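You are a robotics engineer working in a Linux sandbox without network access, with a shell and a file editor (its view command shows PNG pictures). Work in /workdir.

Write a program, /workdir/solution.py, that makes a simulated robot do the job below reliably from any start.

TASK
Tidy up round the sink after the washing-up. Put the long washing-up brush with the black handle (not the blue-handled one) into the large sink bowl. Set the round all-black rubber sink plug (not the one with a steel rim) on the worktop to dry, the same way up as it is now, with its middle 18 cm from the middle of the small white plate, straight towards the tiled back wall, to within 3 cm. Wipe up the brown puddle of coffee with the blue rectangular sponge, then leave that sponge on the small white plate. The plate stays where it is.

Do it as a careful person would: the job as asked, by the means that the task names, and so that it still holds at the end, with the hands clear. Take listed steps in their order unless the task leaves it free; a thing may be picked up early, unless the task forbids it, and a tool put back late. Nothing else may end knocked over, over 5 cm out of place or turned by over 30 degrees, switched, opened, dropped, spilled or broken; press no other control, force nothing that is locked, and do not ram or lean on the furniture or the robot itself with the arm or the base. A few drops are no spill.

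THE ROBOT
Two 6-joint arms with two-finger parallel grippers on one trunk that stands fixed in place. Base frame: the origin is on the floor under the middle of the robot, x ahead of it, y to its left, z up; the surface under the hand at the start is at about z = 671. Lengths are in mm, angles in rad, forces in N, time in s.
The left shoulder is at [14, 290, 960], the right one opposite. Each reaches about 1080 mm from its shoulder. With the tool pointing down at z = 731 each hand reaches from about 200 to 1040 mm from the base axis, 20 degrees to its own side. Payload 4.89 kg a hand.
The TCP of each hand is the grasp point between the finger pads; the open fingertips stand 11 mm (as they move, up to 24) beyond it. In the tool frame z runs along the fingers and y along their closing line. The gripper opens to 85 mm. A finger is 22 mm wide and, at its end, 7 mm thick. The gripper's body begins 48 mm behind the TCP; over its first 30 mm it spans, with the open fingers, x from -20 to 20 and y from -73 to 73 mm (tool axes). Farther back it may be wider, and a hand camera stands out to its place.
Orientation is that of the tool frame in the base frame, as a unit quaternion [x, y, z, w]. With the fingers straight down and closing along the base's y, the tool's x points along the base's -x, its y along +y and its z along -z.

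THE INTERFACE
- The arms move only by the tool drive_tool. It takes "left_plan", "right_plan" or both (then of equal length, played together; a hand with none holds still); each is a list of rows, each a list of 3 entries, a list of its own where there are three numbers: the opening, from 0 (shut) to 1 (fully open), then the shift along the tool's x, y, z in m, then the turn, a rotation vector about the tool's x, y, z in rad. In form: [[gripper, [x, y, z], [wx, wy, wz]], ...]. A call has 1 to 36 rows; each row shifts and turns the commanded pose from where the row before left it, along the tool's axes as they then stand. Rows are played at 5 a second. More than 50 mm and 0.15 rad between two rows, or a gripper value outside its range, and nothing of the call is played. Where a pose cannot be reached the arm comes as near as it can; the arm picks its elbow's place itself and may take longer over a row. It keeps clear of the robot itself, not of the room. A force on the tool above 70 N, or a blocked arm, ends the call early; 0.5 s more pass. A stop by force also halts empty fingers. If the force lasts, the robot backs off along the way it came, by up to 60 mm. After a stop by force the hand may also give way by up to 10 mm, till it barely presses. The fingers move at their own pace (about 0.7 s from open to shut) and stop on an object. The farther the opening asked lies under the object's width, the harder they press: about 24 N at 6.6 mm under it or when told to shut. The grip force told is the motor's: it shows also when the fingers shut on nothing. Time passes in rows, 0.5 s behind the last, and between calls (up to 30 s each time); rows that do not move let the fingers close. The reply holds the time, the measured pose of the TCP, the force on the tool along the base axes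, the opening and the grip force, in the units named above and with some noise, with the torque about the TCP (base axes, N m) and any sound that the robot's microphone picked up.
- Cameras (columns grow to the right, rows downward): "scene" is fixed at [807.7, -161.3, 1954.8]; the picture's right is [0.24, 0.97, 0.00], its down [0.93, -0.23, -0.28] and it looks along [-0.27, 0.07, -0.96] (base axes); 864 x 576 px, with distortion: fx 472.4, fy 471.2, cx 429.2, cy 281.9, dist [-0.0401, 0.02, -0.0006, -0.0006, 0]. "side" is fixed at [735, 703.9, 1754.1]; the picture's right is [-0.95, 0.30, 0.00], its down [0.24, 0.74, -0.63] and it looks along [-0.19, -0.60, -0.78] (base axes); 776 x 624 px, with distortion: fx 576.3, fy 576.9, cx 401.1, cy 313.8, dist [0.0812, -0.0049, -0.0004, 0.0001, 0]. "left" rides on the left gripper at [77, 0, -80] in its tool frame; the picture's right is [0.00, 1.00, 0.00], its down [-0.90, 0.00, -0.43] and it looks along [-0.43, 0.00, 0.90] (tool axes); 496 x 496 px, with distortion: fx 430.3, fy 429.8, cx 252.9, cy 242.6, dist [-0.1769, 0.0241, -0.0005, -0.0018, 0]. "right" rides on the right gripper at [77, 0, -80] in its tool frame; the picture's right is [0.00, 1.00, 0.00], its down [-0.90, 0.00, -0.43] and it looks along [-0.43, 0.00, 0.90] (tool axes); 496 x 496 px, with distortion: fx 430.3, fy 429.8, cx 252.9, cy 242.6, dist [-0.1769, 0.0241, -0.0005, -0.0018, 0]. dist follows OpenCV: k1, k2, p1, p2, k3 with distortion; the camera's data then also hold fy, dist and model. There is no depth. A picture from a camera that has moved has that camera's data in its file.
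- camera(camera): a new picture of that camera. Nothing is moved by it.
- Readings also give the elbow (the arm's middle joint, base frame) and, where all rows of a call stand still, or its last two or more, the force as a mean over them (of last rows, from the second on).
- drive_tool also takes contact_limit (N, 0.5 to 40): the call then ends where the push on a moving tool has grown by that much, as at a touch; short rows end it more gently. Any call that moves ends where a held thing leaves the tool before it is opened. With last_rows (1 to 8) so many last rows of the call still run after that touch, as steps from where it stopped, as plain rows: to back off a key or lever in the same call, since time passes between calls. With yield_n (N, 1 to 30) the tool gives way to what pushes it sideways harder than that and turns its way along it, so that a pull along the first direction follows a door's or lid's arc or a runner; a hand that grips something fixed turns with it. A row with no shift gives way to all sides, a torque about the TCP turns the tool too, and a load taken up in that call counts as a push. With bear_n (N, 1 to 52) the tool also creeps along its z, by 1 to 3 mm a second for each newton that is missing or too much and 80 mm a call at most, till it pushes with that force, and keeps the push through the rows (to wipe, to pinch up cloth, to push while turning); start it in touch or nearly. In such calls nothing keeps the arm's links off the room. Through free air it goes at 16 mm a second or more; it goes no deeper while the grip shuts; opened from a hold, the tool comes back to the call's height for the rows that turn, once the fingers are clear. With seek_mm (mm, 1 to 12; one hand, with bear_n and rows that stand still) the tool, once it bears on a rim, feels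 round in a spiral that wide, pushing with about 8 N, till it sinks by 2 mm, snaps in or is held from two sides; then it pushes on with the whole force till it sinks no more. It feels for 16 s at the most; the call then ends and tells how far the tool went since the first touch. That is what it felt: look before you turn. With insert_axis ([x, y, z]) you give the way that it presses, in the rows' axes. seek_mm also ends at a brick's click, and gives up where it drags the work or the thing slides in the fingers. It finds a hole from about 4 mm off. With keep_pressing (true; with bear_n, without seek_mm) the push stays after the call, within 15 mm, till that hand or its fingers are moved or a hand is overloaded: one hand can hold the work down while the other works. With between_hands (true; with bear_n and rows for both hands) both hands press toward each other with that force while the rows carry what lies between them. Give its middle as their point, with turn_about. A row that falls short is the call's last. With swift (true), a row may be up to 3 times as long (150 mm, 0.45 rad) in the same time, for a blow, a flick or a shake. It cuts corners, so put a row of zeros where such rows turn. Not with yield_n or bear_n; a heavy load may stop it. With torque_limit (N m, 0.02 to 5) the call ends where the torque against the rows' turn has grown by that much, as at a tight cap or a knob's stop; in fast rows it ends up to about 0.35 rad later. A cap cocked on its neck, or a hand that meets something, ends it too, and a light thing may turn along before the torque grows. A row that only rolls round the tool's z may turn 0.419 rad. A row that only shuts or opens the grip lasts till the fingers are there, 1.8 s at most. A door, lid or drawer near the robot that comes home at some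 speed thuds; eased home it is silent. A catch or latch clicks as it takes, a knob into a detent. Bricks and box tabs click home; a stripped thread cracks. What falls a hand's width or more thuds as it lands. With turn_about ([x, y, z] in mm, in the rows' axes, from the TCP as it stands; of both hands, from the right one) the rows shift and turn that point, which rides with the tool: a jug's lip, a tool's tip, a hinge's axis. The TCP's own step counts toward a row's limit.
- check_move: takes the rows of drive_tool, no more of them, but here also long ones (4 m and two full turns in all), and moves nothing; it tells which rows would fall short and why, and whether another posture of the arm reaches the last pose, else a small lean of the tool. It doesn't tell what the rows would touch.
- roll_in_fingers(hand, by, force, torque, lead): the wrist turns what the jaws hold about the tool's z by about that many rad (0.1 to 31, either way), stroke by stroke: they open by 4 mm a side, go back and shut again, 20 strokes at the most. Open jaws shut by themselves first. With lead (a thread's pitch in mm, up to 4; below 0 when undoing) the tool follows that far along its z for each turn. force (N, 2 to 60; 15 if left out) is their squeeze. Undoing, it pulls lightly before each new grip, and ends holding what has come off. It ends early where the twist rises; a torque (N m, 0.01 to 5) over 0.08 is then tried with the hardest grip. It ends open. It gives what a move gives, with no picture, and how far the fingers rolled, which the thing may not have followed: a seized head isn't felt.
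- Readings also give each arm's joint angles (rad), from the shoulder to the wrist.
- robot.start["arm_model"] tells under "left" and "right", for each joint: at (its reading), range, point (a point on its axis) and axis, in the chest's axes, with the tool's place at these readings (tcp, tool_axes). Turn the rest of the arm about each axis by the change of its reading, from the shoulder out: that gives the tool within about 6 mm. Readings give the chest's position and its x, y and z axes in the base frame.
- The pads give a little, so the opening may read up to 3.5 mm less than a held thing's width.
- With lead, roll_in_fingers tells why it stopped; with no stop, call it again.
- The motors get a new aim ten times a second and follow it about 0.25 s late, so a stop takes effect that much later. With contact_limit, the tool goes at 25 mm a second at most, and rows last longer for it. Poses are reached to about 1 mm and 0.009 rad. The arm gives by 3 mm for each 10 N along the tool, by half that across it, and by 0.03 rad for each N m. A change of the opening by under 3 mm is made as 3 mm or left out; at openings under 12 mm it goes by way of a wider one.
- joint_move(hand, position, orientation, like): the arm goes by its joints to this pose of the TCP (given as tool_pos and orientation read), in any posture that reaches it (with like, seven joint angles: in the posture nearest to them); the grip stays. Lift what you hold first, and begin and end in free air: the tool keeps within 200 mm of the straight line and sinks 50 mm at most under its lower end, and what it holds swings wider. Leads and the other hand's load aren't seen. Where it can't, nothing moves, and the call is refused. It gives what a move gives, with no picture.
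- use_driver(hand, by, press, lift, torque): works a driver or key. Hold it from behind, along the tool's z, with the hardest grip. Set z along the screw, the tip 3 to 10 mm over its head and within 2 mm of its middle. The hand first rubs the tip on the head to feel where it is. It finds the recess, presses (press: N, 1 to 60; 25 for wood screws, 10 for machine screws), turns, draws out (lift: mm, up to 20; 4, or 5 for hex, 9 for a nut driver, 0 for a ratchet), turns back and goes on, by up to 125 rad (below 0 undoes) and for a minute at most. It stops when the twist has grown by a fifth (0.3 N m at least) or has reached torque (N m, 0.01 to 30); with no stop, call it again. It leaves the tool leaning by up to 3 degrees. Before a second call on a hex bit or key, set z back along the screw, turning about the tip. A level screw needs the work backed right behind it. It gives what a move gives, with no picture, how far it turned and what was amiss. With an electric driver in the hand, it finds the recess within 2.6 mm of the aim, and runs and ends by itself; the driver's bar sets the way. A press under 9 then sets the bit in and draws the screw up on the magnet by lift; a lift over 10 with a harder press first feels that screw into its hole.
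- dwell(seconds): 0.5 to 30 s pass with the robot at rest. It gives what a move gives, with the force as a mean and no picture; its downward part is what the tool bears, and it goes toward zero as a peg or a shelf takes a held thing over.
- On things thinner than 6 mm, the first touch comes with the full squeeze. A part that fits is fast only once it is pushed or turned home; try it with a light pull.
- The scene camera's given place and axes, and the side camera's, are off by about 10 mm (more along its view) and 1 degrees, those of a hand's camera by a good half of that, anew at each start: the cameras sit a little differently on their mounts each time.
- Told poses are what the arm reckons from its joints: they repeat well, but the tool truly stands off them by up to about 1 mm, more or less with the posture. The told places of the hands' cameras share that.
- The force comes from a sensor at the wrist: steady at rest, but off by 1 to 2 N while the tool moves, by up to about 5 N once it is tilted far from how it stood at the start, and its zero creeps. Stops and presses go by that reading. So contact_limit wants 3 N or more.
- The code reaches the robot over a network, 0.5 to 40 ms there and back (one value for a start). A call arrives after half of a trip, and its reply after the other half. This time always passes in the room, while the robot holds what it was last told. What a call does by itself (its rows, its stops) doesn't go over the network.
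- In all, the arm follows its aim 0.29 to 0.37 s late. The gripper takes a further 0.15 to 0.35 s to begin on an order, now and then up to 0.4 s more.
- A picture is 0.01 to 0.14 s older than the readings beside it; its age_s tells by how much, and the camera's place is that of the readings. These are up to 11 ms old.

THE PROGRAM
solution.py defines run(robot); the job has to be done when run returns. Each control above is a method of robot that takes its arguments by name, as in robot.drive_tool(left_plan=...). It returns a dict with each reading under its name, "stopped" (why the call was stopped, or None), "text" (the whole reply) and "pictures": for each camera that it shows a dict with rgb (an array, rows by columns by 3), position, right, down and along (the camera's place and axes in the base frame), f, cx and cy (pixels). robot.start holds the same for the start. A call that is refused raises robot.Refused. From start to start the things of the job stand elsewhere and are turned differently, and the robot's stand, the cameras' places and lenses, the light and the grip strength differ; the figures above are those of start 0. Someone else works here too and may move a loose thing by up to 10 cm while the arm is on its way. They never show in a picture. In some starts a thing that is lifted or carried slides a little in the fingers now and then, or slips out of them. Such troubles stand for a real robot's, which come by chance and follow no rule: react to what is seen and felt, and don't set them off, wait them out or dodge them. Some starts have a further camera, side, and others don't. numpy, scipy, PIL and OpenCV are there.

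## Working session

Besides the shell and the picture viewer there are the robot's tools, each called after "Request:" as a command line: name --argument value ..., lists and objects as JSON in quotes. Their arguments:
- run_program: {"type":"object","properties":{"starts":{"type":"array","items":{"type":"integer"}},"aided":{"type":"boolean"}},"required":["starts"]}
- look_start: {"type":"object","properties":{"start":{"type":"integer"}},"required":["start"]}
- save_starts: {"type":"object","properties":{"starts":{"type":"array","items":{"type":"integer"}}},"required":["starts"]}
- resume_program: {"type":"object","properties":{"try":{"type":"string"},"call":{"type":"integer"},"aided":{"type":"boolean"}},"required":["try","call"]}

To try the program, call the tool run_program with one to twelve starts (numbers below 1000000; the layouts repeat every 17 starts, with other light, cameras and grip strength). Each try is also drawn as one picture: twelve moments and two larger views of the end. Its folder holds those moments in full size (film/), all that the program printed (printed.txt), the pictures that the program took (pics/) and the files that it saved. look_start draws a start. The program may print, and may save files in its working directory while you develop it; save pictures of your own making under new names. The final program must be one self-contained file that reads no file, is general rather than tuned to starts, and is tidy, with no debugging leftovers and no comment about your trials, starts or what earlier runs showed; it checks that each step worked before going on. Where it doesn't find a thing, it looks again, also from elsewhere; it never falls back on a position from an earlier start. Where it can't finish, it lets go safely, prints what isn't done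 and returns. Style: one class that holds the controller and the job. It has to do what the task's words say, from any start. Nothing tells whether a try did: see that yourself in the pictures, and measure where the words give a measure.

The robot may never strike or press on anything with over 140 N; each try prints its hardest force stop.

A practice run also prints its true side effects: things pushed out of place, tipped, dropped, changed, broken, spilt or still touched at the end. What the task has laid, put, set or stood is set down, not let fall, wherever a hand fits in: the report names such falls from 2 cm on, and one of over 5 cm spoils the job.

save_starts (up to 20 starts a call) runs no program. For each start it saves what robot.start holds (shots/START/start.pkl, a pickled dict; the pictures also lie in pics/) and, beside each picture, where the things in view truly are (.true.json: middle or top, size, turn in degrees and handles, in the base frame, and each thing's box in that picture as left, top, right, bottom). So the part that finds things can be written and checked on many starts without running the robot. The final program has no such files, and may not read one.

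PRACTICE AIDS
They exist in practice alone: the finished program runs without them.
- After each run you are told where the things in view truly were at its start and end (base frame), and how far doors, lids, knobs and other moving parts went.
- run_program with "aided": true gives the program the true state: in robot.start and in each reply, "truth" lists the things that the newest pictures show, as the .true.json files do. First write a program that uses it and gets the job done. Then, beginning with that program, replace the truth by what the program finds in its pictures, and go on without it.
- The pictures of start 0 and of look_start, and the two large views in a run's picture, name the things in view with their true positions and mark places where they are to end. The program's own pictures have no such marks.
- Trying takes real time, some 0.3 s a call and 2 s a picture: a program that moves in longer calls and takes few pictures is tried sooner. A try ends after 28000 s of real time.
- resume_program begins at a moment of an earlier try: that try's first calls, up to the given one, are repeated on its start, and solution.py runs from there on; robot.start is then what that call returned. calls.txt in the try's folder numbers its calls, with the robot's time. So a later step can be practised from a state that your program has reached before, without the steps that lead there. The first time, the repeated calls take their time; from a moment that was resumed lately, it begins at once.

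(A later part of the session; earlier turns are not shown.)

View /workdir/runs/006_start1/film.png

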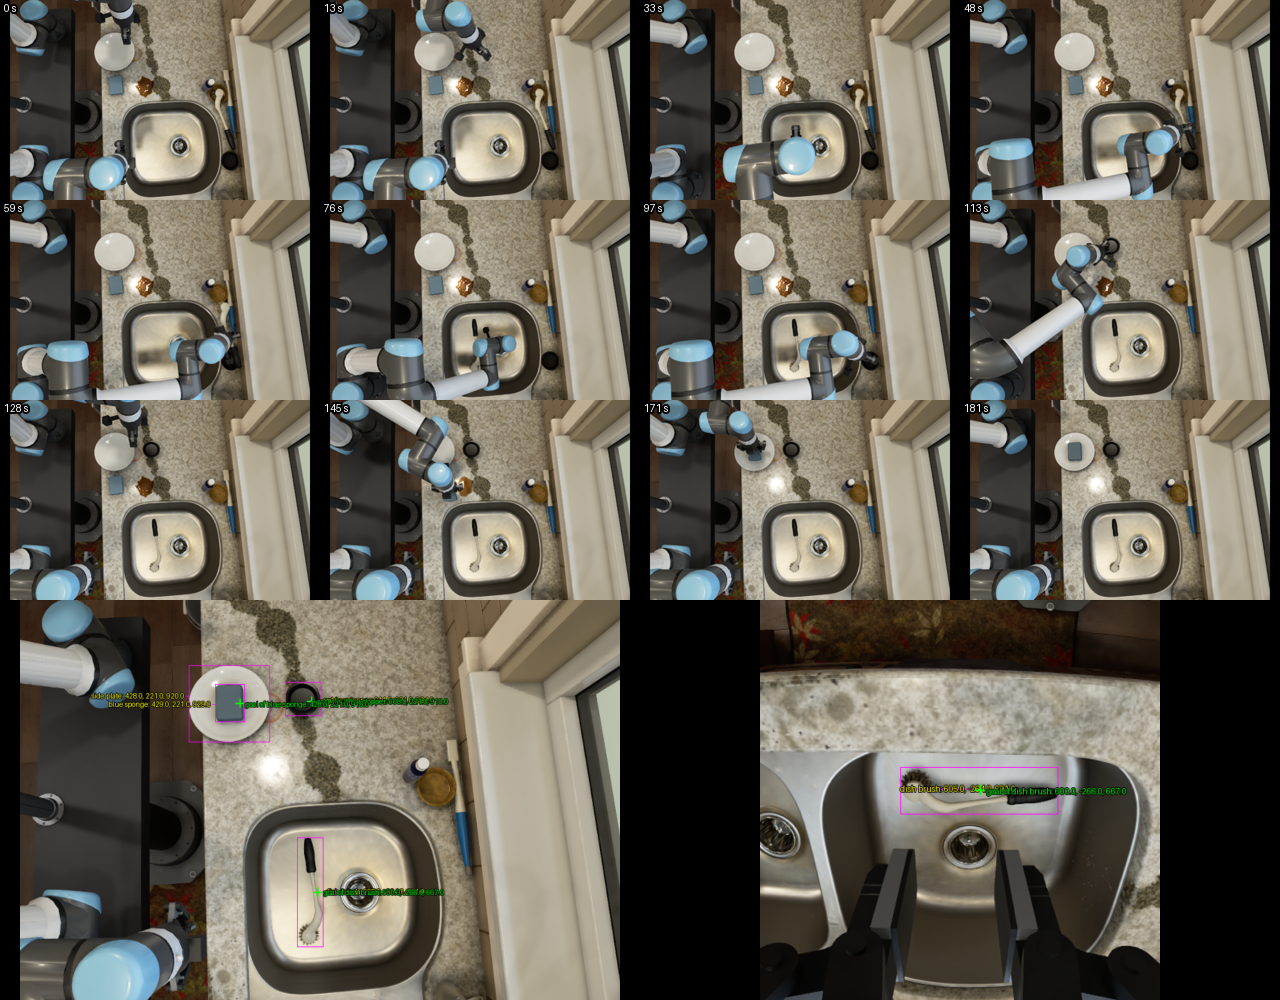

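```bash
cd /workdir && cut -c1-220 runs/006_start1/printed.txt | head -160
```

```text
   TRUTH dish brush [933.0, -138.0, 937.0] -90.0 1 [910.0, 965.0] t 0.0
   TRUTH rubber stopper [945.0, -339.0, 924.0] -90.0 0 [910.0, 938.0] t 0.0
   TRUTH blue sponge [430.0, 50.0, 923.0] None None None t 0.0
   TRUTH side plate [428.0, 221.0, 920.0] -90.0 0 [910.0, 930.0] t 0.0
   TRUTH lid [864.0, 14.0, 1039.0] -50.0 0 [1030.0, 1047.0] t 0.0
  2.6 l n=9 to [ 613  160 1071] err [-0.7 -0.4  0.6] yaw -25 w 85.2 0.0 F [0.4, 1.5, 1.2] gap 162   
   TRUTH brush dish [921.0, -20.0, 922.0] -90.0 0 [910.0, 934.0] t 2.6
   TRUTH pan brush [974.0, -70.0, 922.0] -89.0 3 [894.0, 950.0] t 2.6
  shot 0 left ['look', 'calibrate']
  6.4 l n=15 to [ 683  122 1069] err [ 0.3 -0.2 -0.4] yaw -94 w 85.2 0.1 F [0.4, -0.3, 0.6] gap 128   
  shot 1 left ['look', 'calibrate']
  9.5 l n=12 to [ 659  138 1175] err [0.2 0.5 0.1] yaw -25 w 85.2 0.1 F [1.1, -0.5, -0.2] gap 237   
  shot 2 left ['look', 'calibrate']
  13.1 l n=14 to [ 644  151 1063] err [-0.1 -0.2 -0.2] yaw 44 w 85.2 0.2 F [0.5, 0.5, 0.3] gap 141   
  shot 3 left ['look', 'calibrate']
left mount [1.1 6.5 1.2] [-0.25 -0.7  -0.18] top 911.0
  16.7 l n=13 to [ 350  430 1240] err [1.2 0.1 0.2] yaw 0 w 85.2 0.0 F [0.1, -0.7, -0.7] gap 331   
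  19.6 r n=11 to [ 625   76 1071] err [ 0.1 -0.  -0.1] yaw 41 w 85.2 0.1 F [0.6, -0.8, 0.3] gap 161   
  shot 4 right ['look', 'calibrate']
  23.4 r n=15 to [ 682  132 1069] err [0.4 0.1 0.4] yaw 110 w 85.2 0.0 F [-0.7, 0.4, -0.4] gap 136   
  shot 5 right ['look', 'calibrate']
  26.7 r n=13 to [ 624   75 1164] err [-0.2 -0.5 -0.1] yaw 41 w 85.2 0.0 F [0.4, -0.1, -0.1] gap 207   
  shot 6 right ['look', 'calibrate']
  29.9 r n=12 to [ 653   94 1063] err [-0.4  0.2 -0.5] yaw -27 w 85.2 0.0 F [-0.1, -0.5, 0.0] gap 139   
  shot 7 right ['look', 'calibrate']
right mount [ 0.8 -1.9  7. ] [ 0.46 -0.83  0.58] top 910.4
  33.1 r n=11 to [ 608 -243 1235] err [0.3 0.1 0.6] yaw 0 w 85.2 0.1 F [0.2, 0.8, -0.2] gap 175   
  shot 8 right ['look', 'survey']
  36.7 r n=14 to [ 660 -298 1235] err [-0.2 -0.1  0.2] yaw 86 w 85.2 0.0 F [-0.3, 0.4, -0.4] gap 72   
  shot 9 right ['look', 'survey']
bowl [ 680.5 -263.     0. ] -0.14
  41.6 r n=16 to [ 834 -208 1182] err [ 0.5  0.5 -0.1] yaw 0 w 85.2 0.1 F [-0.1, -0.1, 0.4] gap 52   
  shot 10 right ['look', 'search']
  46.2 r n=19 to [ 825 -199 1058] err [-0.3 -0.9  0.3] yaw 102 w 85.2 0.0 F [1.0, -0.1, 0.4] gap 43   
  shot 11 right ['measure_brush', 'pick_brush']
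  47.5 r n=3 to [ 878 -186 1036] err [ 0.7  0.1 -0.3] yaw 102 w 85.2 0.1 F [0.1, -0.9, 0.3] gap 31   
  shot 12 right ['measure_brush', 'pick_brush']
  jaws right 36.0 -> 36.4 0.1
  50.6 r n=3 to [ 901 -148  986] err [-0.7  0.5 -0.2] yaw 102 w 36.4 0.1 F [1.1, -0.6, 0.3] gap 43   
  shot 13 right ['pick_brush', 'put_brush_in_bowl']
  53.7 r n=12 to [ 924 -141  948] err [ 1.2  0.5 -0.4] yaw 102 w 36.4 0.0 F [0.5, -1.4, 0.2] gap 20 {'contact_limit': 5}  
  54.6 r n=1 to [ 924 -141  948] err [-0.  -0.3  1.1] yaw 102 w 36.4 0.1 F [0.6, -0.9, -0.3] gap 21   
  jaws right 0.0 -> 12.3 32.9
  57.3 r n=4 to [ 920 -142  989] err [-0.  -0.7 -0.9] yaw 103 w 12.3 33.0 F [0.8, -0.5, -1.3] gap -11   
   TRUTH dish brush [931.0, -139.0, 977.0] -91.0 3 [948.0, 1006.0] t 57.3
  59.1 r n=4 to [ 920 -218 1013] err [-0.4  0.5 -0.1] yaw 103 w 12.3 32.5 F [0.6, -0.2, -0.7] gap 17   
   TRUTH dish brush [931.0, -214.0, 1002.0] -91.0 3 [971.0, 1033.0] t 59.1
  69.0 r n=40 to [ 615 -263  980] err [0.1 0.  0.6] yaw -90 w 12.3 32.8 F [-1.5, 1.3, -0.8] gap 22   
   TRUTH dish brush [604.0, -265.0, 969.0] 77.0 4 [938.0, 1000.0] t 69.0
  72.1 r n=12 to [ 616 -263  752] err [-0.1  0.  -0.2] yaw -89 w 12.3 33.0 F [-1.8, 1.1, -0.7] gap 40   
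   TRUTH dish brush [604.0, -265.0, 740.0] 77.0 4 [709.0, 771.0] t 72.1
  76.3 r n=20 to [ 616 -263  692] err [-0.9  0.5 11.1] yaw -89 w 12.3 32.9 F [-1.5, 1.3, -0.7] gap -8 {'contact_limit': 4} STOP stopped in row 19 (right hand): the force on the tool changed by as much as was asked; the c
   TRUTH dish brush [604.0, -264.0, 692.0] 76.0 2 [665.0, 719.0] t 76.3
  jaws right 45.0 -> 45.2 0.1
  79.1 r n=3 to [ 651 -259  763] err [-1.   0.7  0.9] yaw -89 w 45.2 0.1 F [-1.6, 1.0, -0.6] gap 83   
  81.0 r n=6 to [ 650 -258  970] err [ 0.6  1.1 -0.5] yaw -89 w 45.2 0.0 F [-1.3, 1.5, -0.6] gap 19   
  jaws right 85.0 -> 85.2 0.0
  86.7 r n=19 to [ 554 -262 1048] err [ 0.4  0.2 -0.2] yaw 0 w 85.2 0.0 F [0.4, 0.5, 0.0] gap 172   
  shot 14 right ['look', 'search']
Done: put the brush into the large bowl
  88.5 l n=5 to [ 480  378 1194] err [ 0.2 -0.5 -0.3] yaw 0 w 85.2 0.1 F [-0.2, -0.4, 0.2] gap 284   
  shot 15 left ['look', 'search']
  90.2 l n=5 to [ 350  430 1240] err [-0.6  0.1 -0.1] yaw 0 w 85.2 0.0 F [0.3, -0.9, -0.5] gap 330   
  92.5 r n=8 to [ 781 -318 1159] err [-0.4 -0.2  0.3] yaw 0 w 85.2 0.0 F [0.5, -0.2, -0.4] gap 65   
  shot 16 right ['look', 'search']
  97.0 r n=18 to [ 874 -299 1048] err [ 0.6  0.8 -0.8] yaw 61 w 85.2 0.1 F [0.1, 0.2, -0.8] gap 23   
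  shot 17 right ['pick_plug', 'put_plug_behind_plate']
  jaws right 28.0 -> 27.9 0.0
  101.8 r n=12 to [ 891 -309  973] err [-0.4 -0.5 -0.2] yaw 61 w 27.9 0.1 F [0.4, 0.1, -0.6] gap 29   
  shot 18 right ['pick_plug', 'put_plug_behind_plate']
  104.3 r n=9 to [ 906 -317  942] err [0.  0.7 0.2] yaw 61 w 27.9 0.1 F [0.4, -0.1, -0.3] gap 29 {'contact_limit': 5}  
  jaws right 0.0 -> 14.0 33.2
  107.1 r n=4 to [ 901 -314  987] err [-0.3 -0.4  0. ] yaw 61 w 14.0 33.1 F [0.4, 0.1, -1.2] gap 11   
   TRUTH rubber stopper [941.0, -338.0, 971.0] -90.0 3 [954.0, 987.0] t 107.1
  108.8 r n=4 to [ 836 -277 1012] err [ 0.5  0.5 -0.4] yaw 61 w 14.0 32.4 F [0.5, -0.1, -2.0] gap 46   
   TRUTH rubber stopper [876.0, -300.0, 995.0] -90.0 3 [978.0, 1012.0] t 108.8
  113.3 r n=19 to [579 187 987] err [ 0.1  0.7 -3.3] yaw 139 w 13.7 32.7 F [1.0, -1.7, -0.3] gap 35   
   TRUTH rubber stopper [610.0, 222.0, 967.0] -12.0 3 [951.0, 984.0] t 113.3
  117.2 r n=19 to [579 188 927] err [ 0.5 -0.6 14.6] yaw 139 w 13.7 32.5 F [1.0, -1.1, 0.7] gap -6 {'contact_limit': 4} STOP stopped in row 16 (right hand): the force on the tool changed by as much as was asked; the comm
   TRUTH rubber stopper [610.0, 221.0, 925.0] -12.0 3 [908.0, 942.0] t 117.2
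  jaws right 28.0 -> 27.6 0.0
  119.9 r n=3 to [ 557  161 1003] err [ 0.2 -0.3 -0.2] yaw 139 w 27.6 0.1 F [0.5, -1.4, 0.6] gap 86   
  125.8 r n=26 to [ 390 -300 1210] err [ 2.  -1.4 -2.5] yaw 0 w 27.6 0.0 F [-0.2, 0.7, 0.1] gap 296   
  128.3 l n=9 to [ 548  187 1194] err [ 0.2 -0.1 -0.5] yaw 0 w 85.2 0.0 F [0.2, 0.3, 0.5] gap 279   
  shot 19 left ['look', 'search']
Done: set the plug behind the plate
  129.8 l n=4 to [ 519  107 1194] err [0.3 0.2 0.9] yaw 0 w 85.2 0.0 F [0.5, -0.6, 0.8] gap 272   
  shot 20 left ['look', 'search']
  131.2 l n=3 to [ 479  108 1194] err [ 0.4 -0.  -1.1] yaw 0 w 85.2 0.1 F [0.3, 0.8, -0.8] gap 259   
  shot 21 left ['look', 'search']
  134.7 l n=14 to [ 430   50 1047] err [-0.3  0.9  0.7] yaw -86 w 85.2 0.2 F [-0.5, 0.3, 0.2] gap 138   
  shot 22 left ['pick_sponge', 'wipe_up_coffee']
  136.2 l n=4 to [430  50 972] err [-0.3 -0.2  0. ] yaw -86 w 85.2 0.1 F [0.4, -0.1, 0.0] gap 62   
  shot 23 left ['pick_sponge', 'wipe_up_coffee']
  138.8 l n=9 to [430  50 937] err [-0.1 -0.3  0.2] yaw -86 w 85.2 0.1 F [-0.2, 0.0, 0.5] gap 27 {'contact_limit': 5}  
  jaws left 42.0 -> 43.9 6.3
  142.9 l n=4 to [430  50 990] err [ 0.2  0.4 -1.2] yaw -86 w 43.6 5.0 F [0.6, -0.1, -0.1] gap 53   
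   TRUTH blue sponge [430.0, 51.0, 966.0] None None None t 142.9
  144.6 l n=4 to [500   8 985] err [-0.4  0.3 -0.4] yaw -90 w 43.6 4.4 F [0.1, -0.1, -0.4] gap 48   
   TRUTH blue sponge [499.0, 9.0, 962.0] None None None t 144.6
  148.6 l n=21 to [500   8 922] err [ 0.5  0.  19.9] yaw -90 w 43.6 6.1 F [1.1, 0.3, 2.0] gap 6 {'contact_limit': 4} STOP stopped in row 17 (left hand): the force on the tool changed by as much as was asked; the commande
   TRUTH blue sponge [500.0, 9.0, 923.0] None None None t 148.6
  151.2 l n=10 to [640   8 942] err [-0.7  0.4 -3.4] yaw -90 w 43.2 6.3 F [-2.1, 0.4, 2.7] gap 3 {'bear_n': 5}  
   TRUTH blue sponge [638.0, 9.0, 923.0] None None None t 151.2
  152.5 l n=3 to [640  37 938] err [ 0.4 -0.8 -0.7] yaw -90 w 43.2 6.4 F [-0.5, -1.6, 3.1] gap 2 {'bear_n': 5}  
   TRUTH blue sponge [640.0, 36.0, 923.0] None None None t 152.5
  155.4 l n=11 to [500  37 938] err [ 0.7  0.  -2.1] yaw -90 w 43.2 6.5 F [3.0, -0.1, 4.4] gap -1 {'bear_n': 5}  
   TRUTH blue sponge [502.0, 38.0, 923.0] None None None t 155.4
  156.7 l n=3 to [500  67 936] err [-0.5 -0.4  0.1] yaw -90 w 43.2 5.6 F [-0.1, -1.8, 3.5] gap -1 {'bear_n': 5}  
   TRUTH blue sponge [500.0, 66.0, 923.0] None None None t 156.7
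  159.6 l n=11 to [640  67 936] err [-1.1  0.4 -0.9] yaw -90 w 43.2 7.1 F [-3.6, 0.5, 6.4] gap -1 {'bear_n': 5}  
   TRUTH blue sponge [638.0, 67.0, 923.0] None None None t 159.6
  161.1 l n=4 to [639  67 990] err [ 0.8  1.  -1.8] yaw -90 w 42.8 5.6 F [1.2, -0.1, -0.4] gap 51   
   TRUTH blue sponge [640.0, 68.0, 965.0] None None None t 161.1
  163.4 l n=8 to [ 570   -2 1208] err [-0.5 -0.7 -0. ] yaw -90 w 42.8 5.6 F [0.0, 0.1, -0.2] gap 223   
   TRUTH blue sponge [569.0, -2.0, 1185.0] None None None t 163.4
  shot 24 left ['look', 'wipe_up_coffee']
Done: wipe up the coffee
  166.8 l n=13 to [428 221 993] err [ 1.1 -0.5 -1.1] yaw -90 w 42.8 5.2 F [0.5, 0.1, -0.2] gap 51   
   TRUTH blue sponge [429.0, 221.0, 969.0] None None None t 166.8
  170.9 l n=22 to [429 220 928] err [ 0.6 -0.2 20.2] yaw -90 w 42.8 5.9 F [0.4, 0.1, 1.2] gap 6 {'contact_limit': 4} STOP stopped in row 18 (left hand): the force on the tool changed by as much as was asked; the commande
   TRUTH blue sponge [429.0, 221.0, 930.0] None None None t 170.9
  jaws left 85.0 -> 84.8 0.1
  173.6 l n=3 to [ 429  220 1018] err [-0.7  0.5  0.2] yaw -90 w 84.8 0.1 F [0.3, -0.2, -0.1] gap 102   
  177.3 l n=15 to [ 398  220 1194] err [-0.1  1.  -0.2] yaw 0 w 84.8 0.0 F [-0.1, -0.2, 0.0] gap 278   
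  shot 25 left ['look', 'search']
  178.4 l n=2 to [ 396  221 1194] err [-0.2 -0.3  0.7] yaw 0 w 84.8 0.0 F [0.3, -0.2, 0.3] gap 278   
  shot 26 left ['look', 'search']
Done: leave the sponge on the plate
  180.6 l n=7 to [ 350  430 1240] err [-0.7 -0.4 -0.1] yaw 0 w 84.8 0.1 F [0.5, -0.1, -0.3] gap 330   
cpu 5
```

Request:
run_program --starts '[2,3,4,5,6,7]' --aided true

```text
start 2: the program ran to its end; ended at 178 s after 95 calls; force stops 0; side effects: none; picture: runs/007_start2/film.png
truly, at the start (base frame, mm): dish brush middle [833.0, -138.0, 937.0], turned -90.0 degrees; large sink bowl top [500.0, -266.0, 667.0], turned -90.0 degrees; rubber stopper middle [845.0, -339.0, 924.0], turned -90.0 degrees; left worktop top [500.0, 370.0, 910.0], turned -90.0 degrees; blue sponge middle [330.0, 50.0, 923.0]; side plate top [435.0, 317.0, 916.0], turned -90.0 degrees; lid middle [764.0, 14.0, 1039.0], turned -50.0 degrees; side plate middle [435.0, 317.0, 920.0], turned -90.0 degrees; rinse aid bottle middle [764.0, 14.0, 977.0], turned -50.0 degrees; tap spout middle [715.0, -493.0, 1259.0], turned to 0.0 degrees (shut -42.0, open 42.0); top drawer middle [513.0, 332.0, 780.0], slid to 0.0 (shut 0.0, open 477.0); brush dish middle [821.0, -20.0, 922.0], turned -90.0 degrees; straw brush middle [857.0, -127.0, 913.0], turned -87.0 degrees
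truly, at the end (base frame, mm): dish brush middle [505.0, -265.0, 691.0], turned 76.0 degrees; large sink bowl top [500.0, -266.0, 667.0], turned -90.0 degrees; rubber stopper middle [613.0, 318.0, 924.0], turned -9.0 degrees; left worktop top [500.0, 370.0, 910.0], turned -90.0 degrees; blue sponge middle [434.0, 316.0, 929.0]; side plate top [435.0, 317.0, 916.0], turned -90.0 degrees; side plate middle [435.0, 317.0, 920.0], turned -90.0 degrees; tap spout middle [715.0, -493.0, 1259.0], turned to 0.0 degrees (shut -42.0, open 42.0)
truly, parts that move: tap spout turns from -42 (shut) to 42 (open) degrees: 0 at the start, 0 to 0 on the way, 0 at the end; top drawer slides from 0 (shut) to 477 (open) mm: 0 at the start, 0 to 0 on the way, 0 at the end; tap lever turns from 0 (shut) to 28 (open) degrees: 0 at the start, 0 to 0 on the way, 0 at the end; tap heat control turns from 0 (shut) to 60 (open) degrees: 0 at the start, 0 to 0 on the way, 0 at the end
mit': 4} STOP stopped in row 17 (left hand): the force on the tool changed by as much as was asked; the commanded pose now l 
   TRUTH blue sponge [398.0, 7.0, 923.0] None None None t 146.6
  149.2 l n=10 to [538   7 942] err [-1.   0.2 -3.6] yaw -90 w 43.9 6.0 F [-2.4, 0.3, 3.4] gap 2 {'bear_n': 5}  
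   TRUTH blue sponge [536.0, 7.0, 923.0] None None None t 149.2
  150.5 l n=3 to [538  36 939] err [ 0.2 -0.7 -0.8] yaw -90 w 43.9 5.7 F [0.2, -2.3, 3.0] gap 2 {'bear_n': 5}  
   TRUTH blue sponge [538.0, 34.0, 923.0] None None None t 150.5
  153.3 l n=11 to [398  36 938] err [ 1.8  0.4 -1.9] yaw -90 w 43.9 6.0 F [2.6, -0.5, 4.0] gap 0 {'bear_n': 5}  
   TRUTH blue sponge [401.0, 37.0, 923.0] None None None t 153.3
  154.6 l n=3 to [398  66 936] err [-1.  -1.3 -0.5] yaw -90 w 43.9 6.6 F [0.7, -2.8, 4.8] gap -1 {'bear_n': 5}  
   TRUTH blue sponge [397.0, 63.0, 923.0] None None None t 154.6
  157.4 l n=11 to [538  66 936] err [-1.1  1.  -0.4] yaw -90 w 43.9 6.5 F [-2.7, -0.2, 5.2] gap -2 {'bear_n': 5}  
   TRUTH blue sponge [536.0, 67.0, 923.0] None None None t 157.4
  158.8 l n=4 to [537  67 990] err [-0.2  0.4 -2.6] yaw -90 w 43.2 5.0 F [0.0, -0.1, -0.7] gap 51   
   TRUTH blue sponge [537.0, 67.0, 965.0] None None None t 158.8
  161.1 l n=8 to [ 468   -3 1208] err [-0.7 -0.1  0.5] yaw -90 w 43.2 4.7 F [0.6, 0.3, -0.5] gap 176   
   TRUTH blue sponge [467.0, -3.0, 1185.0] None None None t 161.1
  shot 24 left ['look', 'wipe_up_coffee']
Done: wipe up the coffee
  164.6 l n=14 to [435 317 993] err [-0.8 -1.4 -1.6] yaw -90 w 43.2 4.5 F [0.1, -0.2, 0.2] gap 48   
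   TRUTH blue sponge [434.0, 315.0, 968.0] None None None t 164.6
  168.6 l n=22 to [434 316 928] err [ 0.   0.2 19.8] yaw -90 w 43.6 6.6 F [0.0, -0.3, 1.8] gap 6 {'contact_limit': 4} STOP stopped in row 18 (left hand): the force on the tool changed by as much as was asked; the commanded pose now l 
   TRUTH blue sponge [434.0, 316.0, 929.0] None None None t 168.6
  jaws left 85.0 -> 85.2 0.1
  171.3 l n=3 to [ 434  316 1017] err [ 0.1 -0.2 -0.5] yaw -90 w 85.2 0.1 F [0.0, 0.2, -0.5] gap 101   
  174.9 l n=15 to [ 402  316 1194] err [0.3 0.3 0.7] yaw 0 w 85.2 0.0 F [0.4, 0.1, -0.6] gap 278   
  shot 25 left ['look', 'search']
  176.0 l n=2 to [ 403  317 1194] err [ 0.5 -0.5  0.7] yaw 0 w 85.2 0.0 F [-0.1, 0.4, -0.4] gap 278   
  shot 26 left ['look', 'search']
Done: leave the sponge on the plate
  177.7 l n=5 to [ 350  430 1240] err [-0.5  0.  -0.6] yaw 0 w 85.2 0.1 F [0.2, -0.1, -0.3] gap 323   
cpu 5

start 3: the program ran to its end; ended at 180 s after 95 calls; force stops 0; side effects: none; picture: runs/007_start3/film.png
truly, at the start (base frame, mm): dish brush middle [833.0, -188.0, 937.0], turned -90.0 degrees; large sink bowl top [500.0, -316.0, 667.0], turned -90.0 degrees; rubber stopper middle [845.0, -389.0, 924.0], turned -90.0 degrees; left worktop top [500.0, 320.0, 910.0], turned -90.0 degrees; blue sponge middle [330.0, 0.0, 923.0]; side plate top [526.0, 400.0, 916.0], turned -90.0 degrees; lid middle [764.0, -36.0, 1039.0], turned -50.0 degrees; rinse aid bottle middle [764.0, -36.0, 977.0], turned -50.0 degrees; side plate middle [526.0, 400.0, 920.0], turned -90.0 degrees; brush dish middle [821.0, -70.0, 922.0], turned -90.0 degrees; straw brush middle [857.0, -176.0, 913.0], turned -87.0 degrees; tap spout middle [715.0, -542.0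, 1259.0], turned to 0.0 degrees (shut -42.0, open 42.0); top drawer middle [513.0, 282.0, 780.0], slid to 0.0 (shut 0.0, open 477.0); pan brush middle [874.0, -120.0, 922.0], turned -89.0 degrees
truly, at the end (base frame, mm): dish brush middle [506.0, -314.0, 691.0], turned 76.0 degrees; large sink bowl top [500.0, -316.0, 667.0], turned -90.0 degrees; rubber stopper middle [709.0, 401.0, 924.0], turned -6.0 degrees; left worktop top [500.0, 320.0, 910.0], turned -90.0 degrees; blue sponge middle [528.0, 398.0, 929.0]; side plate top [526.0, 400.0, 916.0], turned -90.0 degrees; side plate middle [526.0, 400.0, 920.0], turned -90.0 degrees; tap spout middle [715.0, -542.0, 1259.0], turned to 0.0 degrees (shut -42.0, open 42.0)
truly, parts that move: tap spout turns from -42 (shut) to 42 (open) degrees: 0 at the start, 0 to 0 on the way, 0 at the end; top drawer slides from 0 (shut) to 477 (open) mm: 0 at the start, 0 to 0 on the way, 0 at the end; tap lever turns from 0 (shut) to 28 (open) degrees: 0 at the start, 0 to 0 on the way, 0 at the end; tap heat control turns from 0 (shut) to 60 (open) degrees: 0 at the start, 0 to 0 on the way, 0 at the end; second drawer slides from 0 (shut) to 477 (open) mm: 0 at the start, 0 to 0 on the way, 0 at the end
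TOP stopped in row 17 (left hand): the force on the tool changed by as much as was asked; the commanded pose now l 
   TRUTH blue sponge [401.0, -43.0, 923.0] None None None t 147.4
  150.2 l n=11 to [541 -43 942] err [-1.4  0.1 -4.8] yaw -90 w 44.3 6.1 F [-1.9, -0.4, 3.4] gap 1 {'bear_n': 5}  
   TRUTH blue sponge [539.0, -43.0, 923.0] None None None t 150.2
  151.5 l n=3 to [541 -14 937] err [ 1.3 -0.3 -0.5] yaw -90 w 44.3 6.1 F [-0.4, -2.6, 3.9] gap 0 {'bear_n': 5}  
   TRUTH blue sponge [542.0, -16.0, 923.0] None None None t 151.5
  154.3 l n=11 to [401 -13 936] err [ 1.8 -0.1 -1.4] yaw -90 w 44.8 6.4 F [3.3, 0.1, 5.1] gap -1 {'bear_n': 5}  
   TRUTH blue sponge [404.0, -14.0, 923.0] None None None t 154.3
  155.6 l n=3 to [401  16 935] err [-1.6 -0.6 -0.3] yaw -90 w 44.3 6.1 F [1.0, -3.0, 4.7] gap -1 {'bear_n': 5}  
   TRUTH blue sponge [400.0, 14.0, 923.0] None None None t 155.6
  158.4 l n=11 to [541  16 935] err [-0.7 -0.3 -0.5] yaw -90 w 44.8 6.7 F [-3.0, -0.1, 5.0] gap -3 {'bear_n': 5}  
   TRUTH blue sponge [539.0, 15.0, 923.0] None None None t 158.4
  159.8 l n=4 to [541  16 989] err [-0.4  0.  -2.6] yaw -90 w 44.0 4.8 F [0.1, 0.3, -0.6] gap 51   
   TRUTH blue sponge [540.0, 15.0, 965.0] None None None t 159.8
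  162.1 l n=8 to [ 471  -52 1208] err [-0.  -0.3  0.1] yaw -90 w 44.0 4.3 F [0.6, -0.1, -0.1] gap 132   
   TRUTH blue sponge [471.0, -53.0, 1186.0] None None None t 162.1
  shot 24 left ['look', 'wipe_up_coffee']
Done: wipe up the coffee
  166.5 l n=18 to [526 400 993] err [ 2.1 -1.  -1.6] yaw -90 w 44.0 4.8 F [0.0, -0.1, -0.3] gap 49   
   TRUTH blue sponge [528.0, 398.0, 970.0] None None None t 166.5
  170.7 l n=22 to [528 399 928] err [ 0.3 -0.1 18.7] yaw -90 w 44.3 5.9 F [0.4, 0.1, 1.5] gap 5 {'contact_limit': 4} STOP stopped in row 18 (left hand): the force on the tool changed by as much as was asked; the commanded pose now l 
   TRUTH blue sponge [528.0, 398.0, 929.0] None None None t 170.7
  jaws left 85.0 -> 85.3 0.1
  173.3 l n=3 to [ 528  399 1016] err [-0.4  0.   0.3] yaw -90 w 85.3 0.1 F [0.2, -0.4, -0.6] gap 99   
  177.0 l n=15 to [ 496  399 1194] err [0.9 0.6 0.4] yaw 0 w 85.3 0.1 F [-0.1, -0.2, -0.2] gap 263   
  shot 25 left ['look', 'search']
  178.0 l n=2 to [ 494  400 1194] err [ 0.2 -0.3  0.4] yaw 0 w 85.3 0.0 F [0.6, -0.3, -0.8] gap 266   
  shot 26 left ['look', 'search']
Done: leave the sponge on the plate
  179.7 l n=5 to [ 350  430 1240] err [ 0.7 -0.6 -0.3] yaw 0 w 85.3 0.2 F [0.2, -0.2, 0.1] gap 329   
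cpu 5

start 4: the program ran to its end; ended at 117 s after 61 calls; force stops 0; side effects: black stopper is still touched; picture: runs/007_start4/film.png
truly, at the start (base frame, mm): dish brush middle [883.0, -138.0, 937.0], turned -90.0 degrees; large sink bowl top [550.0, -266.0, 667.0], turned -90.0 degrees; rubber stopper middle [895.0, -339.0, 924.0], turned -90.0 degrees; left worktop top [550.0, 370.0, 910.0], turned -90.0 degrees; blue sponge middle [380.0, 50.0, 923.0]; side plate top [506.0, 431.0, 916.0], turned -90.0 degrees; lid middle [814.0, 14.0, 1039.0], turned -50.0 degrees; rinse aid bottle middle [814.0, 14.0, 977.0], turned -50.0 degrees; side plate middle [506.0, 431.0, 920.0], turned -90.0 degrees; tap spout middle [765.0, -492.0, 1259.0], turned to 0.0 degrees (shut -42.0, open 42.0); brush dish middle [871.0, -20.0, 922.0], turned -90.0 degrees; straw brush middle [907.0, -126.0, 913.0], turned -87.0 degrees
truly, at the end (base frame, mm): dish brush middle [558.0, -266.0, 691.0], turned 84.0 degrees; large sink bowl top [550.0, -266.0, 667.0], turned -90.0 degrees; rubber stopper middle [391.0, -332.0, 1174.0], turned -155.0 degrees; left worktop top [550.0, 370.0, 910.0], turned -90.0 degrees; blue sponge middle [380.0, 50.0, 923.0]; side plate top [506.0, 431.0, 916.0], turned -90.0 degrees; side plate middle [506.0, 431.0, 920.0], turned -90.0 degrees; tap spout middle [765.0, -492.0, 1259.0], turned to 0.0 degrees (shut -42.0, open 42.0)
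truly, parts that move: tap spout turns from -42 (shut) to 42 (open) degrees: 0 at the start, 0 to 0 on the way, 0 at the end; top drawer slides from 0 (shut) to 477 (open) mm: 0 at the start, 0 to 0 on the way, 0 at the end; tap lever turns from 0 (shut) to 28 (open) degrees: 0 at the start, 0 to 0 on the way, 0 at the end; tap heat control turns from 0 (shut) to 60 (open) degrees: 0 at the start, 0 to 0 on the way, 0 at the end
6] yaw -90 w 12.3 34.1 F [0.8, 0.8, 1.2] gap 20 {'contact_limit': 4} STOP stopped in row 3 (right hand): the force on the tool changed by as much as was asked; the commanded pose now l 
  79.7 r n=13 to [ 566 -264  691] err [ 0.8 -1.2 37.4] yaw -90 w 12.3 34.0 F [1.5, 0.7, 1.3] gap 19 {'contact_limit': 4} STOP stopped in row 2 (right hand): the force on the tool changed by as much as was asked; the commanded pose now l 
  jaws right 45.0 -> 45.2 0.2
  82.5 r n=3 to [ 603 -262  788] err [-0.8  0.  -0. ] yaw -90 w 45.2 0.0 F [0.5, 1.0, 0.8] gap 83   
   TRUTH dish brush [558.0, -266.0, 691.0] 84.0 1 [664.0, 717.0] t 82.5
  84.4 r n=6 to [ 602 -262  970] err [-0.6 -0.6  0.7] yaw -90 w 45.2 0.1 F [0.8, 0.9, 0.7] gap 15   
  jaws right 85.0 -> 85.1 0.0
  90.6 r n=19 to [ 505 -265 1048] err [-0.2 -0.3 -0.6] yaw 0 w 85.1 0.1 F [0.2, -0.6, -0.2] gap 173   
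  shot 14 right ['look', 'search']
Done: put the brush into the large bowl
  92.1 l n=4 to [ 429  376 1194] err [-0.4  0.1  0.1] yaw 0 w 85.1 0.1 F [0.0, 0.6, -0.2] gap 284   
  shot 15 left ['look', 'search']
  93.7 l n=4 to [ 350  430 1240] err [ 0.4 -0.8  0. ] yaw 0 w 85.1 0.0 F [0.5, 0.3, -0.3] gap 329   
  96.0 r n=8 to [ 731 -320 1159] err [-0.3  1.7  1.6] yaw 0 w 85.1 0.0 F [-1.1, -0.7, -0.4] gap 68   
  shot 16 right ['look', 'search']
  100.4 r n=18 to [ 823 -300 1048] err [ 0.2 -1.2 -0.2] yaw 61 w 85.1 0.2 F [-0.6, -0.7, -0.1] gap 21   
  shot 17 right ['pick_plug', 'put_plug_behind_plate']
  jaws right 28.0 -> 27.9 0.1
  105.1 r n=12 to [ 841 -309  973] err [-0.4 -0.  -0.1] yaw 61 w 27.9 0.0 F [-1.3, -1.0, -0.1] gap 29   
  shot 18 right ['pick_plug', 'put_plug_behind_plate']
  107.6 r n=9 to [ 856 -318  942] err [0.1 0.1 0.2] yaw 61 w 27.9 0.1 F [-0.8, -0.7, -0.2] gap 28 {'contact_limit': 5}  
  jaws right 0.0 -> 13.7 33.2
  110.6 r n=4 to [ 851 -315  987] err [0.  0.4 0.1] yaw 61 w 13.7 33.8 F [-0.6, -0.9, -0.8] gap 11   
   TRUTH rubber stopper [891.0, -336.0, 971.0] -89.0 3 [954.0, 988.0] t 110.6
  112.3 r n=4 to [ 786 -277 1013] err [-0.5 -0.4  0.1] yaw 61 w 13.7 34.0 F [-0.5, -1.3, -0.7] gap 47   
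   TRUTH rubber stopper [825.0, -299.0, 996.0] -89.0 3 [979.0, 1013.0] t 112.3
Stopped: the way to the plate is barred. Not done: set the plug behind the plate; wipe up the coffee; leave the sponge on the plate
  116.9 r n=15 to [ 390 -300 1210] err [ 0.5 -0.7  0.4] yaw 0 w 13.7 33.7 F [0.4, -0.6, -0.8] gap 232   
   TRUTH rubber stopper [391.0, -332.0, 1174.0] -155.0 26 [1136.0, 1213.0] t 116.9
cpu 5

start 5: the program ran to its end; ended at 207 s after 109 calls; force stops 0; side effects: none; picture: runs/007_start5/film.png
truly, at the start (base frame, mm): dish brush middle [883.0, -138.0, 937.0], turned -90.0 degrees; large sink bowl top [550.0, -266.0, 667.0], turned -90.0 degrees; rubber stopper middle [895.0, -339.0, 924.0], turned -90.0 degrees; left worktop top [550.0, 370.0, 910.0], turned -90.0 degrees; blue sponge middle [380.0, 50.0, 923.0]; side plate top [456.0, 438.0, 916.0], turned -90.0 degrees; lid middle [814.0, 14.0, 1039.0], turned -50.0 degrees; tap spout middle [765.0, -493.0, 1259.0], turned to 0.0 degrees (shut -42.0, open 42.0); side plate middle [456.0, 438.0, 920.0], turned -90.0 degrees; rinse aid bottle middle [814.0, 14.0, 977.0], turned -50.0 degrees
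truly, at the end (base frame, mm): dish brush middle [555.0, -265.0, 691.0], turned 77.0 degrees; large sink bowl top [550.0, -266.0, 667.0], turned -90.0 degrees; rubber stopper middle [636.0, 437.0, 924.0], turned -113.0 degrees; left worktop top [550.0, 370.0, 910.0], turned -90.0 degrees; blue sponge middle [455.0, 439.0, 929.0]; side plate top [456.0, 438.0, 916.0], turned -90.0 degrees; side plate middle [456.0, 438.0, 920.0], turned -90.0 degrees; tap spout middle [765.0, -493.0, 1259.0], turned to 0.0 degrees (shut -42.0, open 42.0)
truly, parts that move: tap spout turns from -42 (shut) to 42 (open) degrees: 0 at the start, 0 to 0 on the way, 0 at the end; top drawer slides from 0 (shut) to 477 (open) mm: 0 at the start, 0 to 0 on the way, 0 at the end; tap lever turns from 0 (shut) to 28 (open) degrees: 0 at the start, 0 to 0 on the way, 0 at the end; tap heat control turns from 0 (shut) to 60 (open) degrees: 0 at the start, 0 to 0 on the way, 0 at the end
ne None t 173.1
  176.0 l n=11 to [590   7 942] err [-0.1 -0.5 -4.8] yaw -90 w 43.5 7.0 F [-2.2, -0.2, 2.7] gap 0 {'bear_n': 5}  
   TRUTH blue sponge [589.0, 6.0, 923.0] None None None t 176.0
  177.3 l n=3 to [590  36 937] err [ 0.9 -0.7 -0.8] yaw -90 w 43.5 5.9 F [-0.4, -2.5, 2.6] gap 0 {'bear_n': 5}  
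   TRUTH blue sponge [591.0, 34.0, 923.0] None None None t 177.3
  180.2 l n=11 to [450  36 936] err [ 2.   2.1 -0.7] yaw -90 w 44.0 6.6 F [2.4, -0.7, 4.8] gap -1 {'bear_n': 5}  
   TRUTH blue sponge [453.0, 39.0, 923.0] None None None t 180.2
  181.3 l n=2 to [450  66 935] err [-1.8 -2.  -0.1] yaw -90 w 43.5 5.6 F [0.4, -3.8, 3.9] gap -1 {'bear_n': 5}  
   TRUTH blue sponge [449.0, 63.0, 923.0] None None None t 181.3
  184.2 l n=11 to [590  66 935] err [-0.6  1.4 -0.9] yaw -90 w 44.0 7.0 F [-3.2, -0.4, 5.3] gap -2 {'bear_n': 5}  
   TRUTH blue sponge [588.0, 67.0, 923.0] None None None t 184.2
  185.7 l n=4 to [590  67 989] err [ 0.   0.6 -2.2] yaw -90 w 43.5 5.1 F [0.0, 0.1, -0.3] gap 50   
   TRUTH blue sponge [589.0, 67.0, 966.0] None None None t 185.7
  188.0 l n=8 to [ 520   -3 1208] err [ 1.  -0.9  0.2] yaw -90 w 43.5 4.7 F [-0.5, -0.3, -0.5] gap 196   
   TRUTH blue sponge [521.0, -4.0, 1186.0] None None None t 188.0
  shot 27 left ['look', 'wipe_up_coffee']
Done: wipe up the coffee
  192.3 l n=18 to [456 438 993] err [-0.9  0.9  0.4] yaw -90 w 43.5 4.6 F [0.6, -1.1, 0.0] gap 51   
   TRUTH blue sponge [455.0, 439.0, 971.0] None None None t 192.3
  193.2 l n=1 to [455 439 988] err [0.  0.2 0.2] yaw -90 w 43.5 4.8 F [-0.3, -0.9, -0.4] gap 45   
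   TRUTH blue sponge [455.0, 439.0, 966.0] None None None t 193.2
  197.2 l n=21 to [455 439 928] err [-0.2  0.5 18.2] yaw -90 w 43.5 6.4 F [-0.9, -1.3, 2.0] gap 4 {'contact_limit': 4} STOP stopped in row 17 (left hand): the force on the tool changed by as much as was asked; the commanded pose now l 
   TRUTH blue sponge [455.0, 439.0, 929.0] None None None t 197.2
  jaws left 85.0 -> 85.3 0.1
  200.7 l n=3 to [ 455  439 1016] err [-0.4 -0.3  0.4] yaw -90 w 85.3 0.1 F [-0.9, -0.1, -0.4] gap 100   
  204.4 l n=15 to [ 423  440 1194] err [ 0.4  0.2 -0.1] yaw 0 w 85.3 0.1 F [-1.1, -0.7, 0.0] gap 278   
  shot 28 left ['look', 'search']
  205.5 l n=2 to [ 424  438 1194] err [ 0.1 -0.1  0. ] yaw 0 w 85.3 0.1 F [-0.5, -0.6, -0.5] gap 278   
  shot 29 left ['look', 'search']
Done: leave the sponge on the plate
  207.1 l n=4 to [ 350  430 1240] err [0.  0.1 0. ] yaw 0 w 85.3 0.0 F [-1.2, -0.3, 0.6] gap 324   
cpu 5

start 6: the program ran to its end; ended at 208 s after 110 calls; force stops 0; side effects: none; picture: runs/007_start6/film.png
truly, at the start (base frame, mm): dish brush middle [883.0, -88.0, 937.0], turned -90.0 degrees; large sink bowl top [550.0, -216.0, 667.0], turned -90.0 degrees; rubber stopper middle [895.0, -289.0, 924.0], turned -90.0 degrees; left worktop top [550.0, 420.0, 910.0], turned -90.0 degrees; blue sponge middle [380.0, 100.0, 923.0]; side plate top [488.0, 559.0, 916.0], turned -90.0 degrees; tap spout middle [765.0, -442.0, 1259.0], turned to 0.0 degrees (shut -42.0, open 42.0); side plate middle [488.0, 559.0, 920.0], turned -90.0 degrees; lid middle [814.0, 64.0, 1039.0], turned -50.0 degrees
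truly, at the end (base frame, mm): dish brush middle [558.0, -214.0, 690.0], turned 90.0 degrees; large sink bowl top [550.0, -216.0, 667.0], turned -90.0 degrees; rubber stopper middle [671.0, 558.0, 924.0], turned 30.0 degrees; left worktop top [550.0, 420.0, 910.0], turned -90.0 degrees; blue sponge middle [487.0, 559.0, 929.0]; side plate top [488.0, 559.0, 916.0], turned -90.0 degrees; side plate middle [488.0, 559.0, 920.0], turned -90.0 degrees; tap spout middle [765.0, -442.0, 1259.0], turned to 0.0 degrees (shut -42.0, open 42.0)
truly, parts that move: tap spout turns from -42 (shut) to 42 (open) degrees: 0 at the start, 0 to 0 on the way, 0 at the end; tap lever turns from 0 (shut) to 28 (open) degrees: 0 at the start, 0 to 0 on the way, 0 at the end; tap heat control turns from 0 (shut) to 60 (open) degrees: 0 at the start, 0 to 0 on the way, 0 at the end
OP stopped in row 17 (left hand): the force on the tool changed by as much as was asked; the commanded pose now l 
   TRUTH blue sponge [452.0, 60.0, 923.0] None None None t 175.6
  178.2 l n=10 to [591  58 942] err [-1.2  0.7 -3.5] yaw -91 w 41.6 6.6 F [-1.0, 0.2, 3.4] gap 2 {'bear_n': 5}  
   TRUTH blue sponge [589.0, 59.0, 923.0] None None None t 178.2
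  179.4 l n=3 to [592  88 938] err [ 1.1 -0.5 -1.1] yaw -91 w 41.6 6.3 F [-0.1, -2.4, 2.6] gap 0 {'bear_n': 5}  
   TRUTH blue sponge [593.0, 86.0, 923.0] None None None t 179.4
  182.2 l n=11 to [452  89 937] err [ 1.2  0.1 -1.6] yaw -91 w 42.0 6.5 F [3.2, -0.8, 4.9] gap 0 {'bear_n': 5}  
   TRUTH blue sponge [454.0, 89.0, 923.0] None None None t 182.2
  183.4 l n=3 to [452 119 936] err [-0.8 -1.5 -0.7] yaw -91 w 41.6 6.8 F [1.0, -3.4, 4.5] gap -1 {'bear_n': 5}  
   TRUTH blue sponge [451.0, 116.0, 923.0] None None None t 183.4
  186.2 l n=11 to [592 117 935] err [-1.3  1.2  0.1] yaw -91 w 42.0 6.8 F [-2.6, -0.2, 5.5] gap -1 {'bear_n': 5}  
   TRUTH blue sponge [589.0, 119.0, 923.0] None None None t 186.2
  187.6 l n=4 to [591 118 990] err [ 0.7  0.3 -2. ] yaw -91 w 41.2 4.8 F [0.2, 0.3, -0.5] gap 51   
   TRUTH blue sponge [591.0, 119.0, 966.0] None None None t 187.6
  189.8 l n=8 to [ 521   49 1208] err [-0.5  0.5 -0. ] yaw -91 w 41.2 5.2 F [0.8, -0.5, -0.6] gap 244   
   TRUTH blue sponge [520.0, 50.0, 1186.0] None None None t 189.8
  shot 27 left ['look', 'wipe_up_coffee']
Done: wipe up the coffee
  194.4 l n=20 to [488 559 993] err [-2.   0.2 -1.1] yaw -91 w 41.2 5.1 F [0.4, 0.4, -0.3] gap 50   
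   TRUTH blue sponge [486.0, 559.0, 970.0] None None None t 194.4
  198.5 l n=22 to [486 559 928] err [ 0.5 -0.1 19.6] yaw -91 w 41.6 6.7 F [0.2, -0.2, 1.5] gap 6 {'contact_limit': 4} STOP stopped in row 18 (left hand): the force on the tool changed by as much as was asked; the commanded pose now l 
   TRUTH blue sponge [487.0, 559.0, 930.0] None None None t 198.5
  jaws left 85.0 -> 85.2 0.1
  201.1 l n=3 to [ 486  559 1017] err [-0.4 -0.6 -0.5] yaw -91 w 85.2 0.1 F [0.8, -0.1, -0.2] gap 101   
  204.7 l n=15 to [ 454  559 1194] err [-0.2  0.1  0.8] yaw -1 w 85.2 0.0 F [0.5, -0.5, -0.2] gap 278   
  shot 28 left ['look', 'search']
  205.8 l n=2 to [ 456  559 1194] err [-0.1  0.3 -0.2] yaw -1 w 85.2 0.1 F [0.3, -0.1, 0.0] gap 277   
  shot 29 left ['look', 'search']
Done: leave the sponge on the plate
  207.6 l n=6 to [ 350  430 1240] err [-0.7  0.3 -0.4] yaw 0 w 85.2 0.0 F [0.4, -0.6, 0.2] gap 330   
cpu 5

start 7: the program ran to its end; ended at 183 s after 98 calls; force stops 0; side effects: none; picture: runs/007_start7/film.png
truly, at the start (base frame, mm): dish brush middle [883.0, -138.0, 937.0], turned -90.0 degrees; large sink bowl top [550.0, -266.0, 667.0], turned -90.0 degrees; rubber stopper middle [895.0, -339.0, 924.0], turned -90.0 degrees; left worktop top [550.0, 370.0, 910.0], turned -90.0 degrees; blue sponge middle [380.0, 50.0, 923.0]; side plate top [405.0, 391.0, 916.0], turned -90.0 degrees; side plate middle [405.0, 391.0, 920.0], turned -90.0 degrees; lid middle [814.0, 14.0, 1039.0], turned -50.0 degrees
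truly, at the end (base frame, mm): dish brush middle [557.0, -266.0, 691.0], turned 76.0 degrees; large sink bowl top [550.0, -266.0, 667.0], turned -90.0 degrees; rubber stopper middle [586.0, 395.0, 924.0], turned -3.0 degrees; left worktop top [550.0, 370.0, 910.0], turned -90.0 degrees; blue sponge middle [403.0, 390.0, 929.0]; side plate top [405.0, 391.0, 916.0], turned -90.0 degrees; side plate middle [405.0, 391.0, 920.0], turned -90.0 degrees; tap spout middle [765.0, -493.0, 1259.0], turned to 0.0 degrees (shut -42.0, open 42.0)
truly, parts that move: top drawer slides from 0 (shut) to 477 (open) mm: 0 at the start, 0 to 0 on the way, 0 at the end; tap spout turns from -42 (shut) to 42 (open) degrees: 0 at the start, 0 to 0 on the way, 0 at the end; tap lever turns from 0 (shut) to 28 (open) degrees: 0 at the start, 0 to 0 on the way, 0 at the end; tap heat control turns from 0 (shut) to 60 (open) degrees: 0 at the start, 0 to 0 on the way, 0 at the end; second drawer slides from 0 (shut) to 477 (open) mm: 0 at the start, 0 to 0 on the way, 0 at the end
ct_limit': 4} STOP stopped in row 18 (left hand): the force on the tool changed by as much as was asked; the commanded pose now l 
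   TRUTH blue sponge [448.0, 6.0, 923.0] None None None t 151.9
  154.5 l n=10 to [589   6 942] err [ 0.1 -0.6 -4.2] yaw -90 w 43.6 6.7 F [-1.7, 0.4, 3.4] gap 2 {'bear_n': 5}  
   TRUTH blue sponge [587.0, 6.0, 923.0] None None None t 154.5
  155.7 l n=3 to [589  36 938] err [ 1.  -0.9 -0.4] yaw -90 w 43.6 6.0 F [0.0, -2.3, 2.9] gap 1 {'bear_n': 5}  
   TRUTH blue sponge [589.0, 34.0, 923.0] None None None t 155.7
  158.5 l n=11 to [449  35 937] err [ 1.   1.  -1.3] yaw -90 w 43.6 6.9 F [2.9, 0.3, 4.8] gap 0 {'bear_n': 5}  
   TRUTH blue sponge [450.0, 36.0, 923.0] None None None t 158.5
  159.7 l n=3 to [448  65 936] err [-1.2 -0.9 -0.6] yaw -90 w 43.6 6.6 F [0.4, -2.0, 4.7] gap -1 {'bear_n': 5}  
   TRUTH blue sponge [447.0, 63.0, 923.0] None None None t 159.7
  162.5 l n=11 to [588  65 936] err [-1.9  0.4 -0.3] yaw -90 w 43.9 6.5 F [-2.8, 0.4, 5.5] gap -2 {'bear_n': 5}  
   TRUTH blue sponge [585.0, 66.0, 923.0] None None None t 162.5
  163.8 l n=4 to [587  66 990] err [ 0.6  0.  -2.1] yaw -90 w 43.2 4.8 F [0.1, 0.2, -0.2] gap 52   
   TRUTH blue sponge [586.0, 65.0, 966.0] None None None t 163.8
  166.1 l n=8 to [ 519   -4 1208] err [-0.8 -0.3  0.4] yaw -90 w 43.2 5.1 F [-0.4, 0.1, -0.3] gap 195   
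   TRUTH blue sponge [517.0, -4.0, 1186.0] None None None t 166.1
  shot 24 left ['look', 'wipe_up_coffee']
Done: wipe up the coffee
  170.2 l n=17 to [405 391 993] err [-1.4  0.3 -1.2] yaw -90 w 43.2 5.4 F [0.6, 0.0, 0.0] gap 50   
   TRUTH blue sponge [403.0, 391.0, 969.0] None None None t 170.2
  174.3 l n=22 to [404 391 928] err [ 1.1  0.1 19. ] yaw -90 w 43.6 5.7 F [-0.1, 0.2, 2.0] gap 5 {'contact_limit': 4} STOP stopped in row 18 (left hand): the force on the tool changed by as much as was asked; the commanded pose now l 
   TRUTH blue sponge [404.0, 391.0, 929.0] None None None t 174.3
  jaws left 85.0 -> 85.1 0.1
  176.9 l n=3 to [ 405  391 1017] err [-0.7 -0.2 -0.1] yaw -90 w 85.1 0.1 F [0.4, 0.1, -0.3] gap 101   
  180.6 l n=15 to [ 373  391 1194] err [ 0.3 -0.3  0.1] yaw 0 w 85.1 0.1 F [-0.1, 0.2, 0.0] gap 278   
  shot 25 left ['look', 'search']
  181.6 l n=2 to [ 373  391 1194] err [ 0.1 -0.   0.1] yaw 0 w 85.1 0.0 F [0.4, 0.5, 0.2] gap 278   
  shot 26 left ['look', 'search']
Done: leave the sponge on the plate
  182.8 l n=3 to [ 350  430 1240] err [0.5 0.  0.5] yaw 0 w 85.1 0.0 F [0.3, -0.1, -0.1] gap 325   
cpu 5
```

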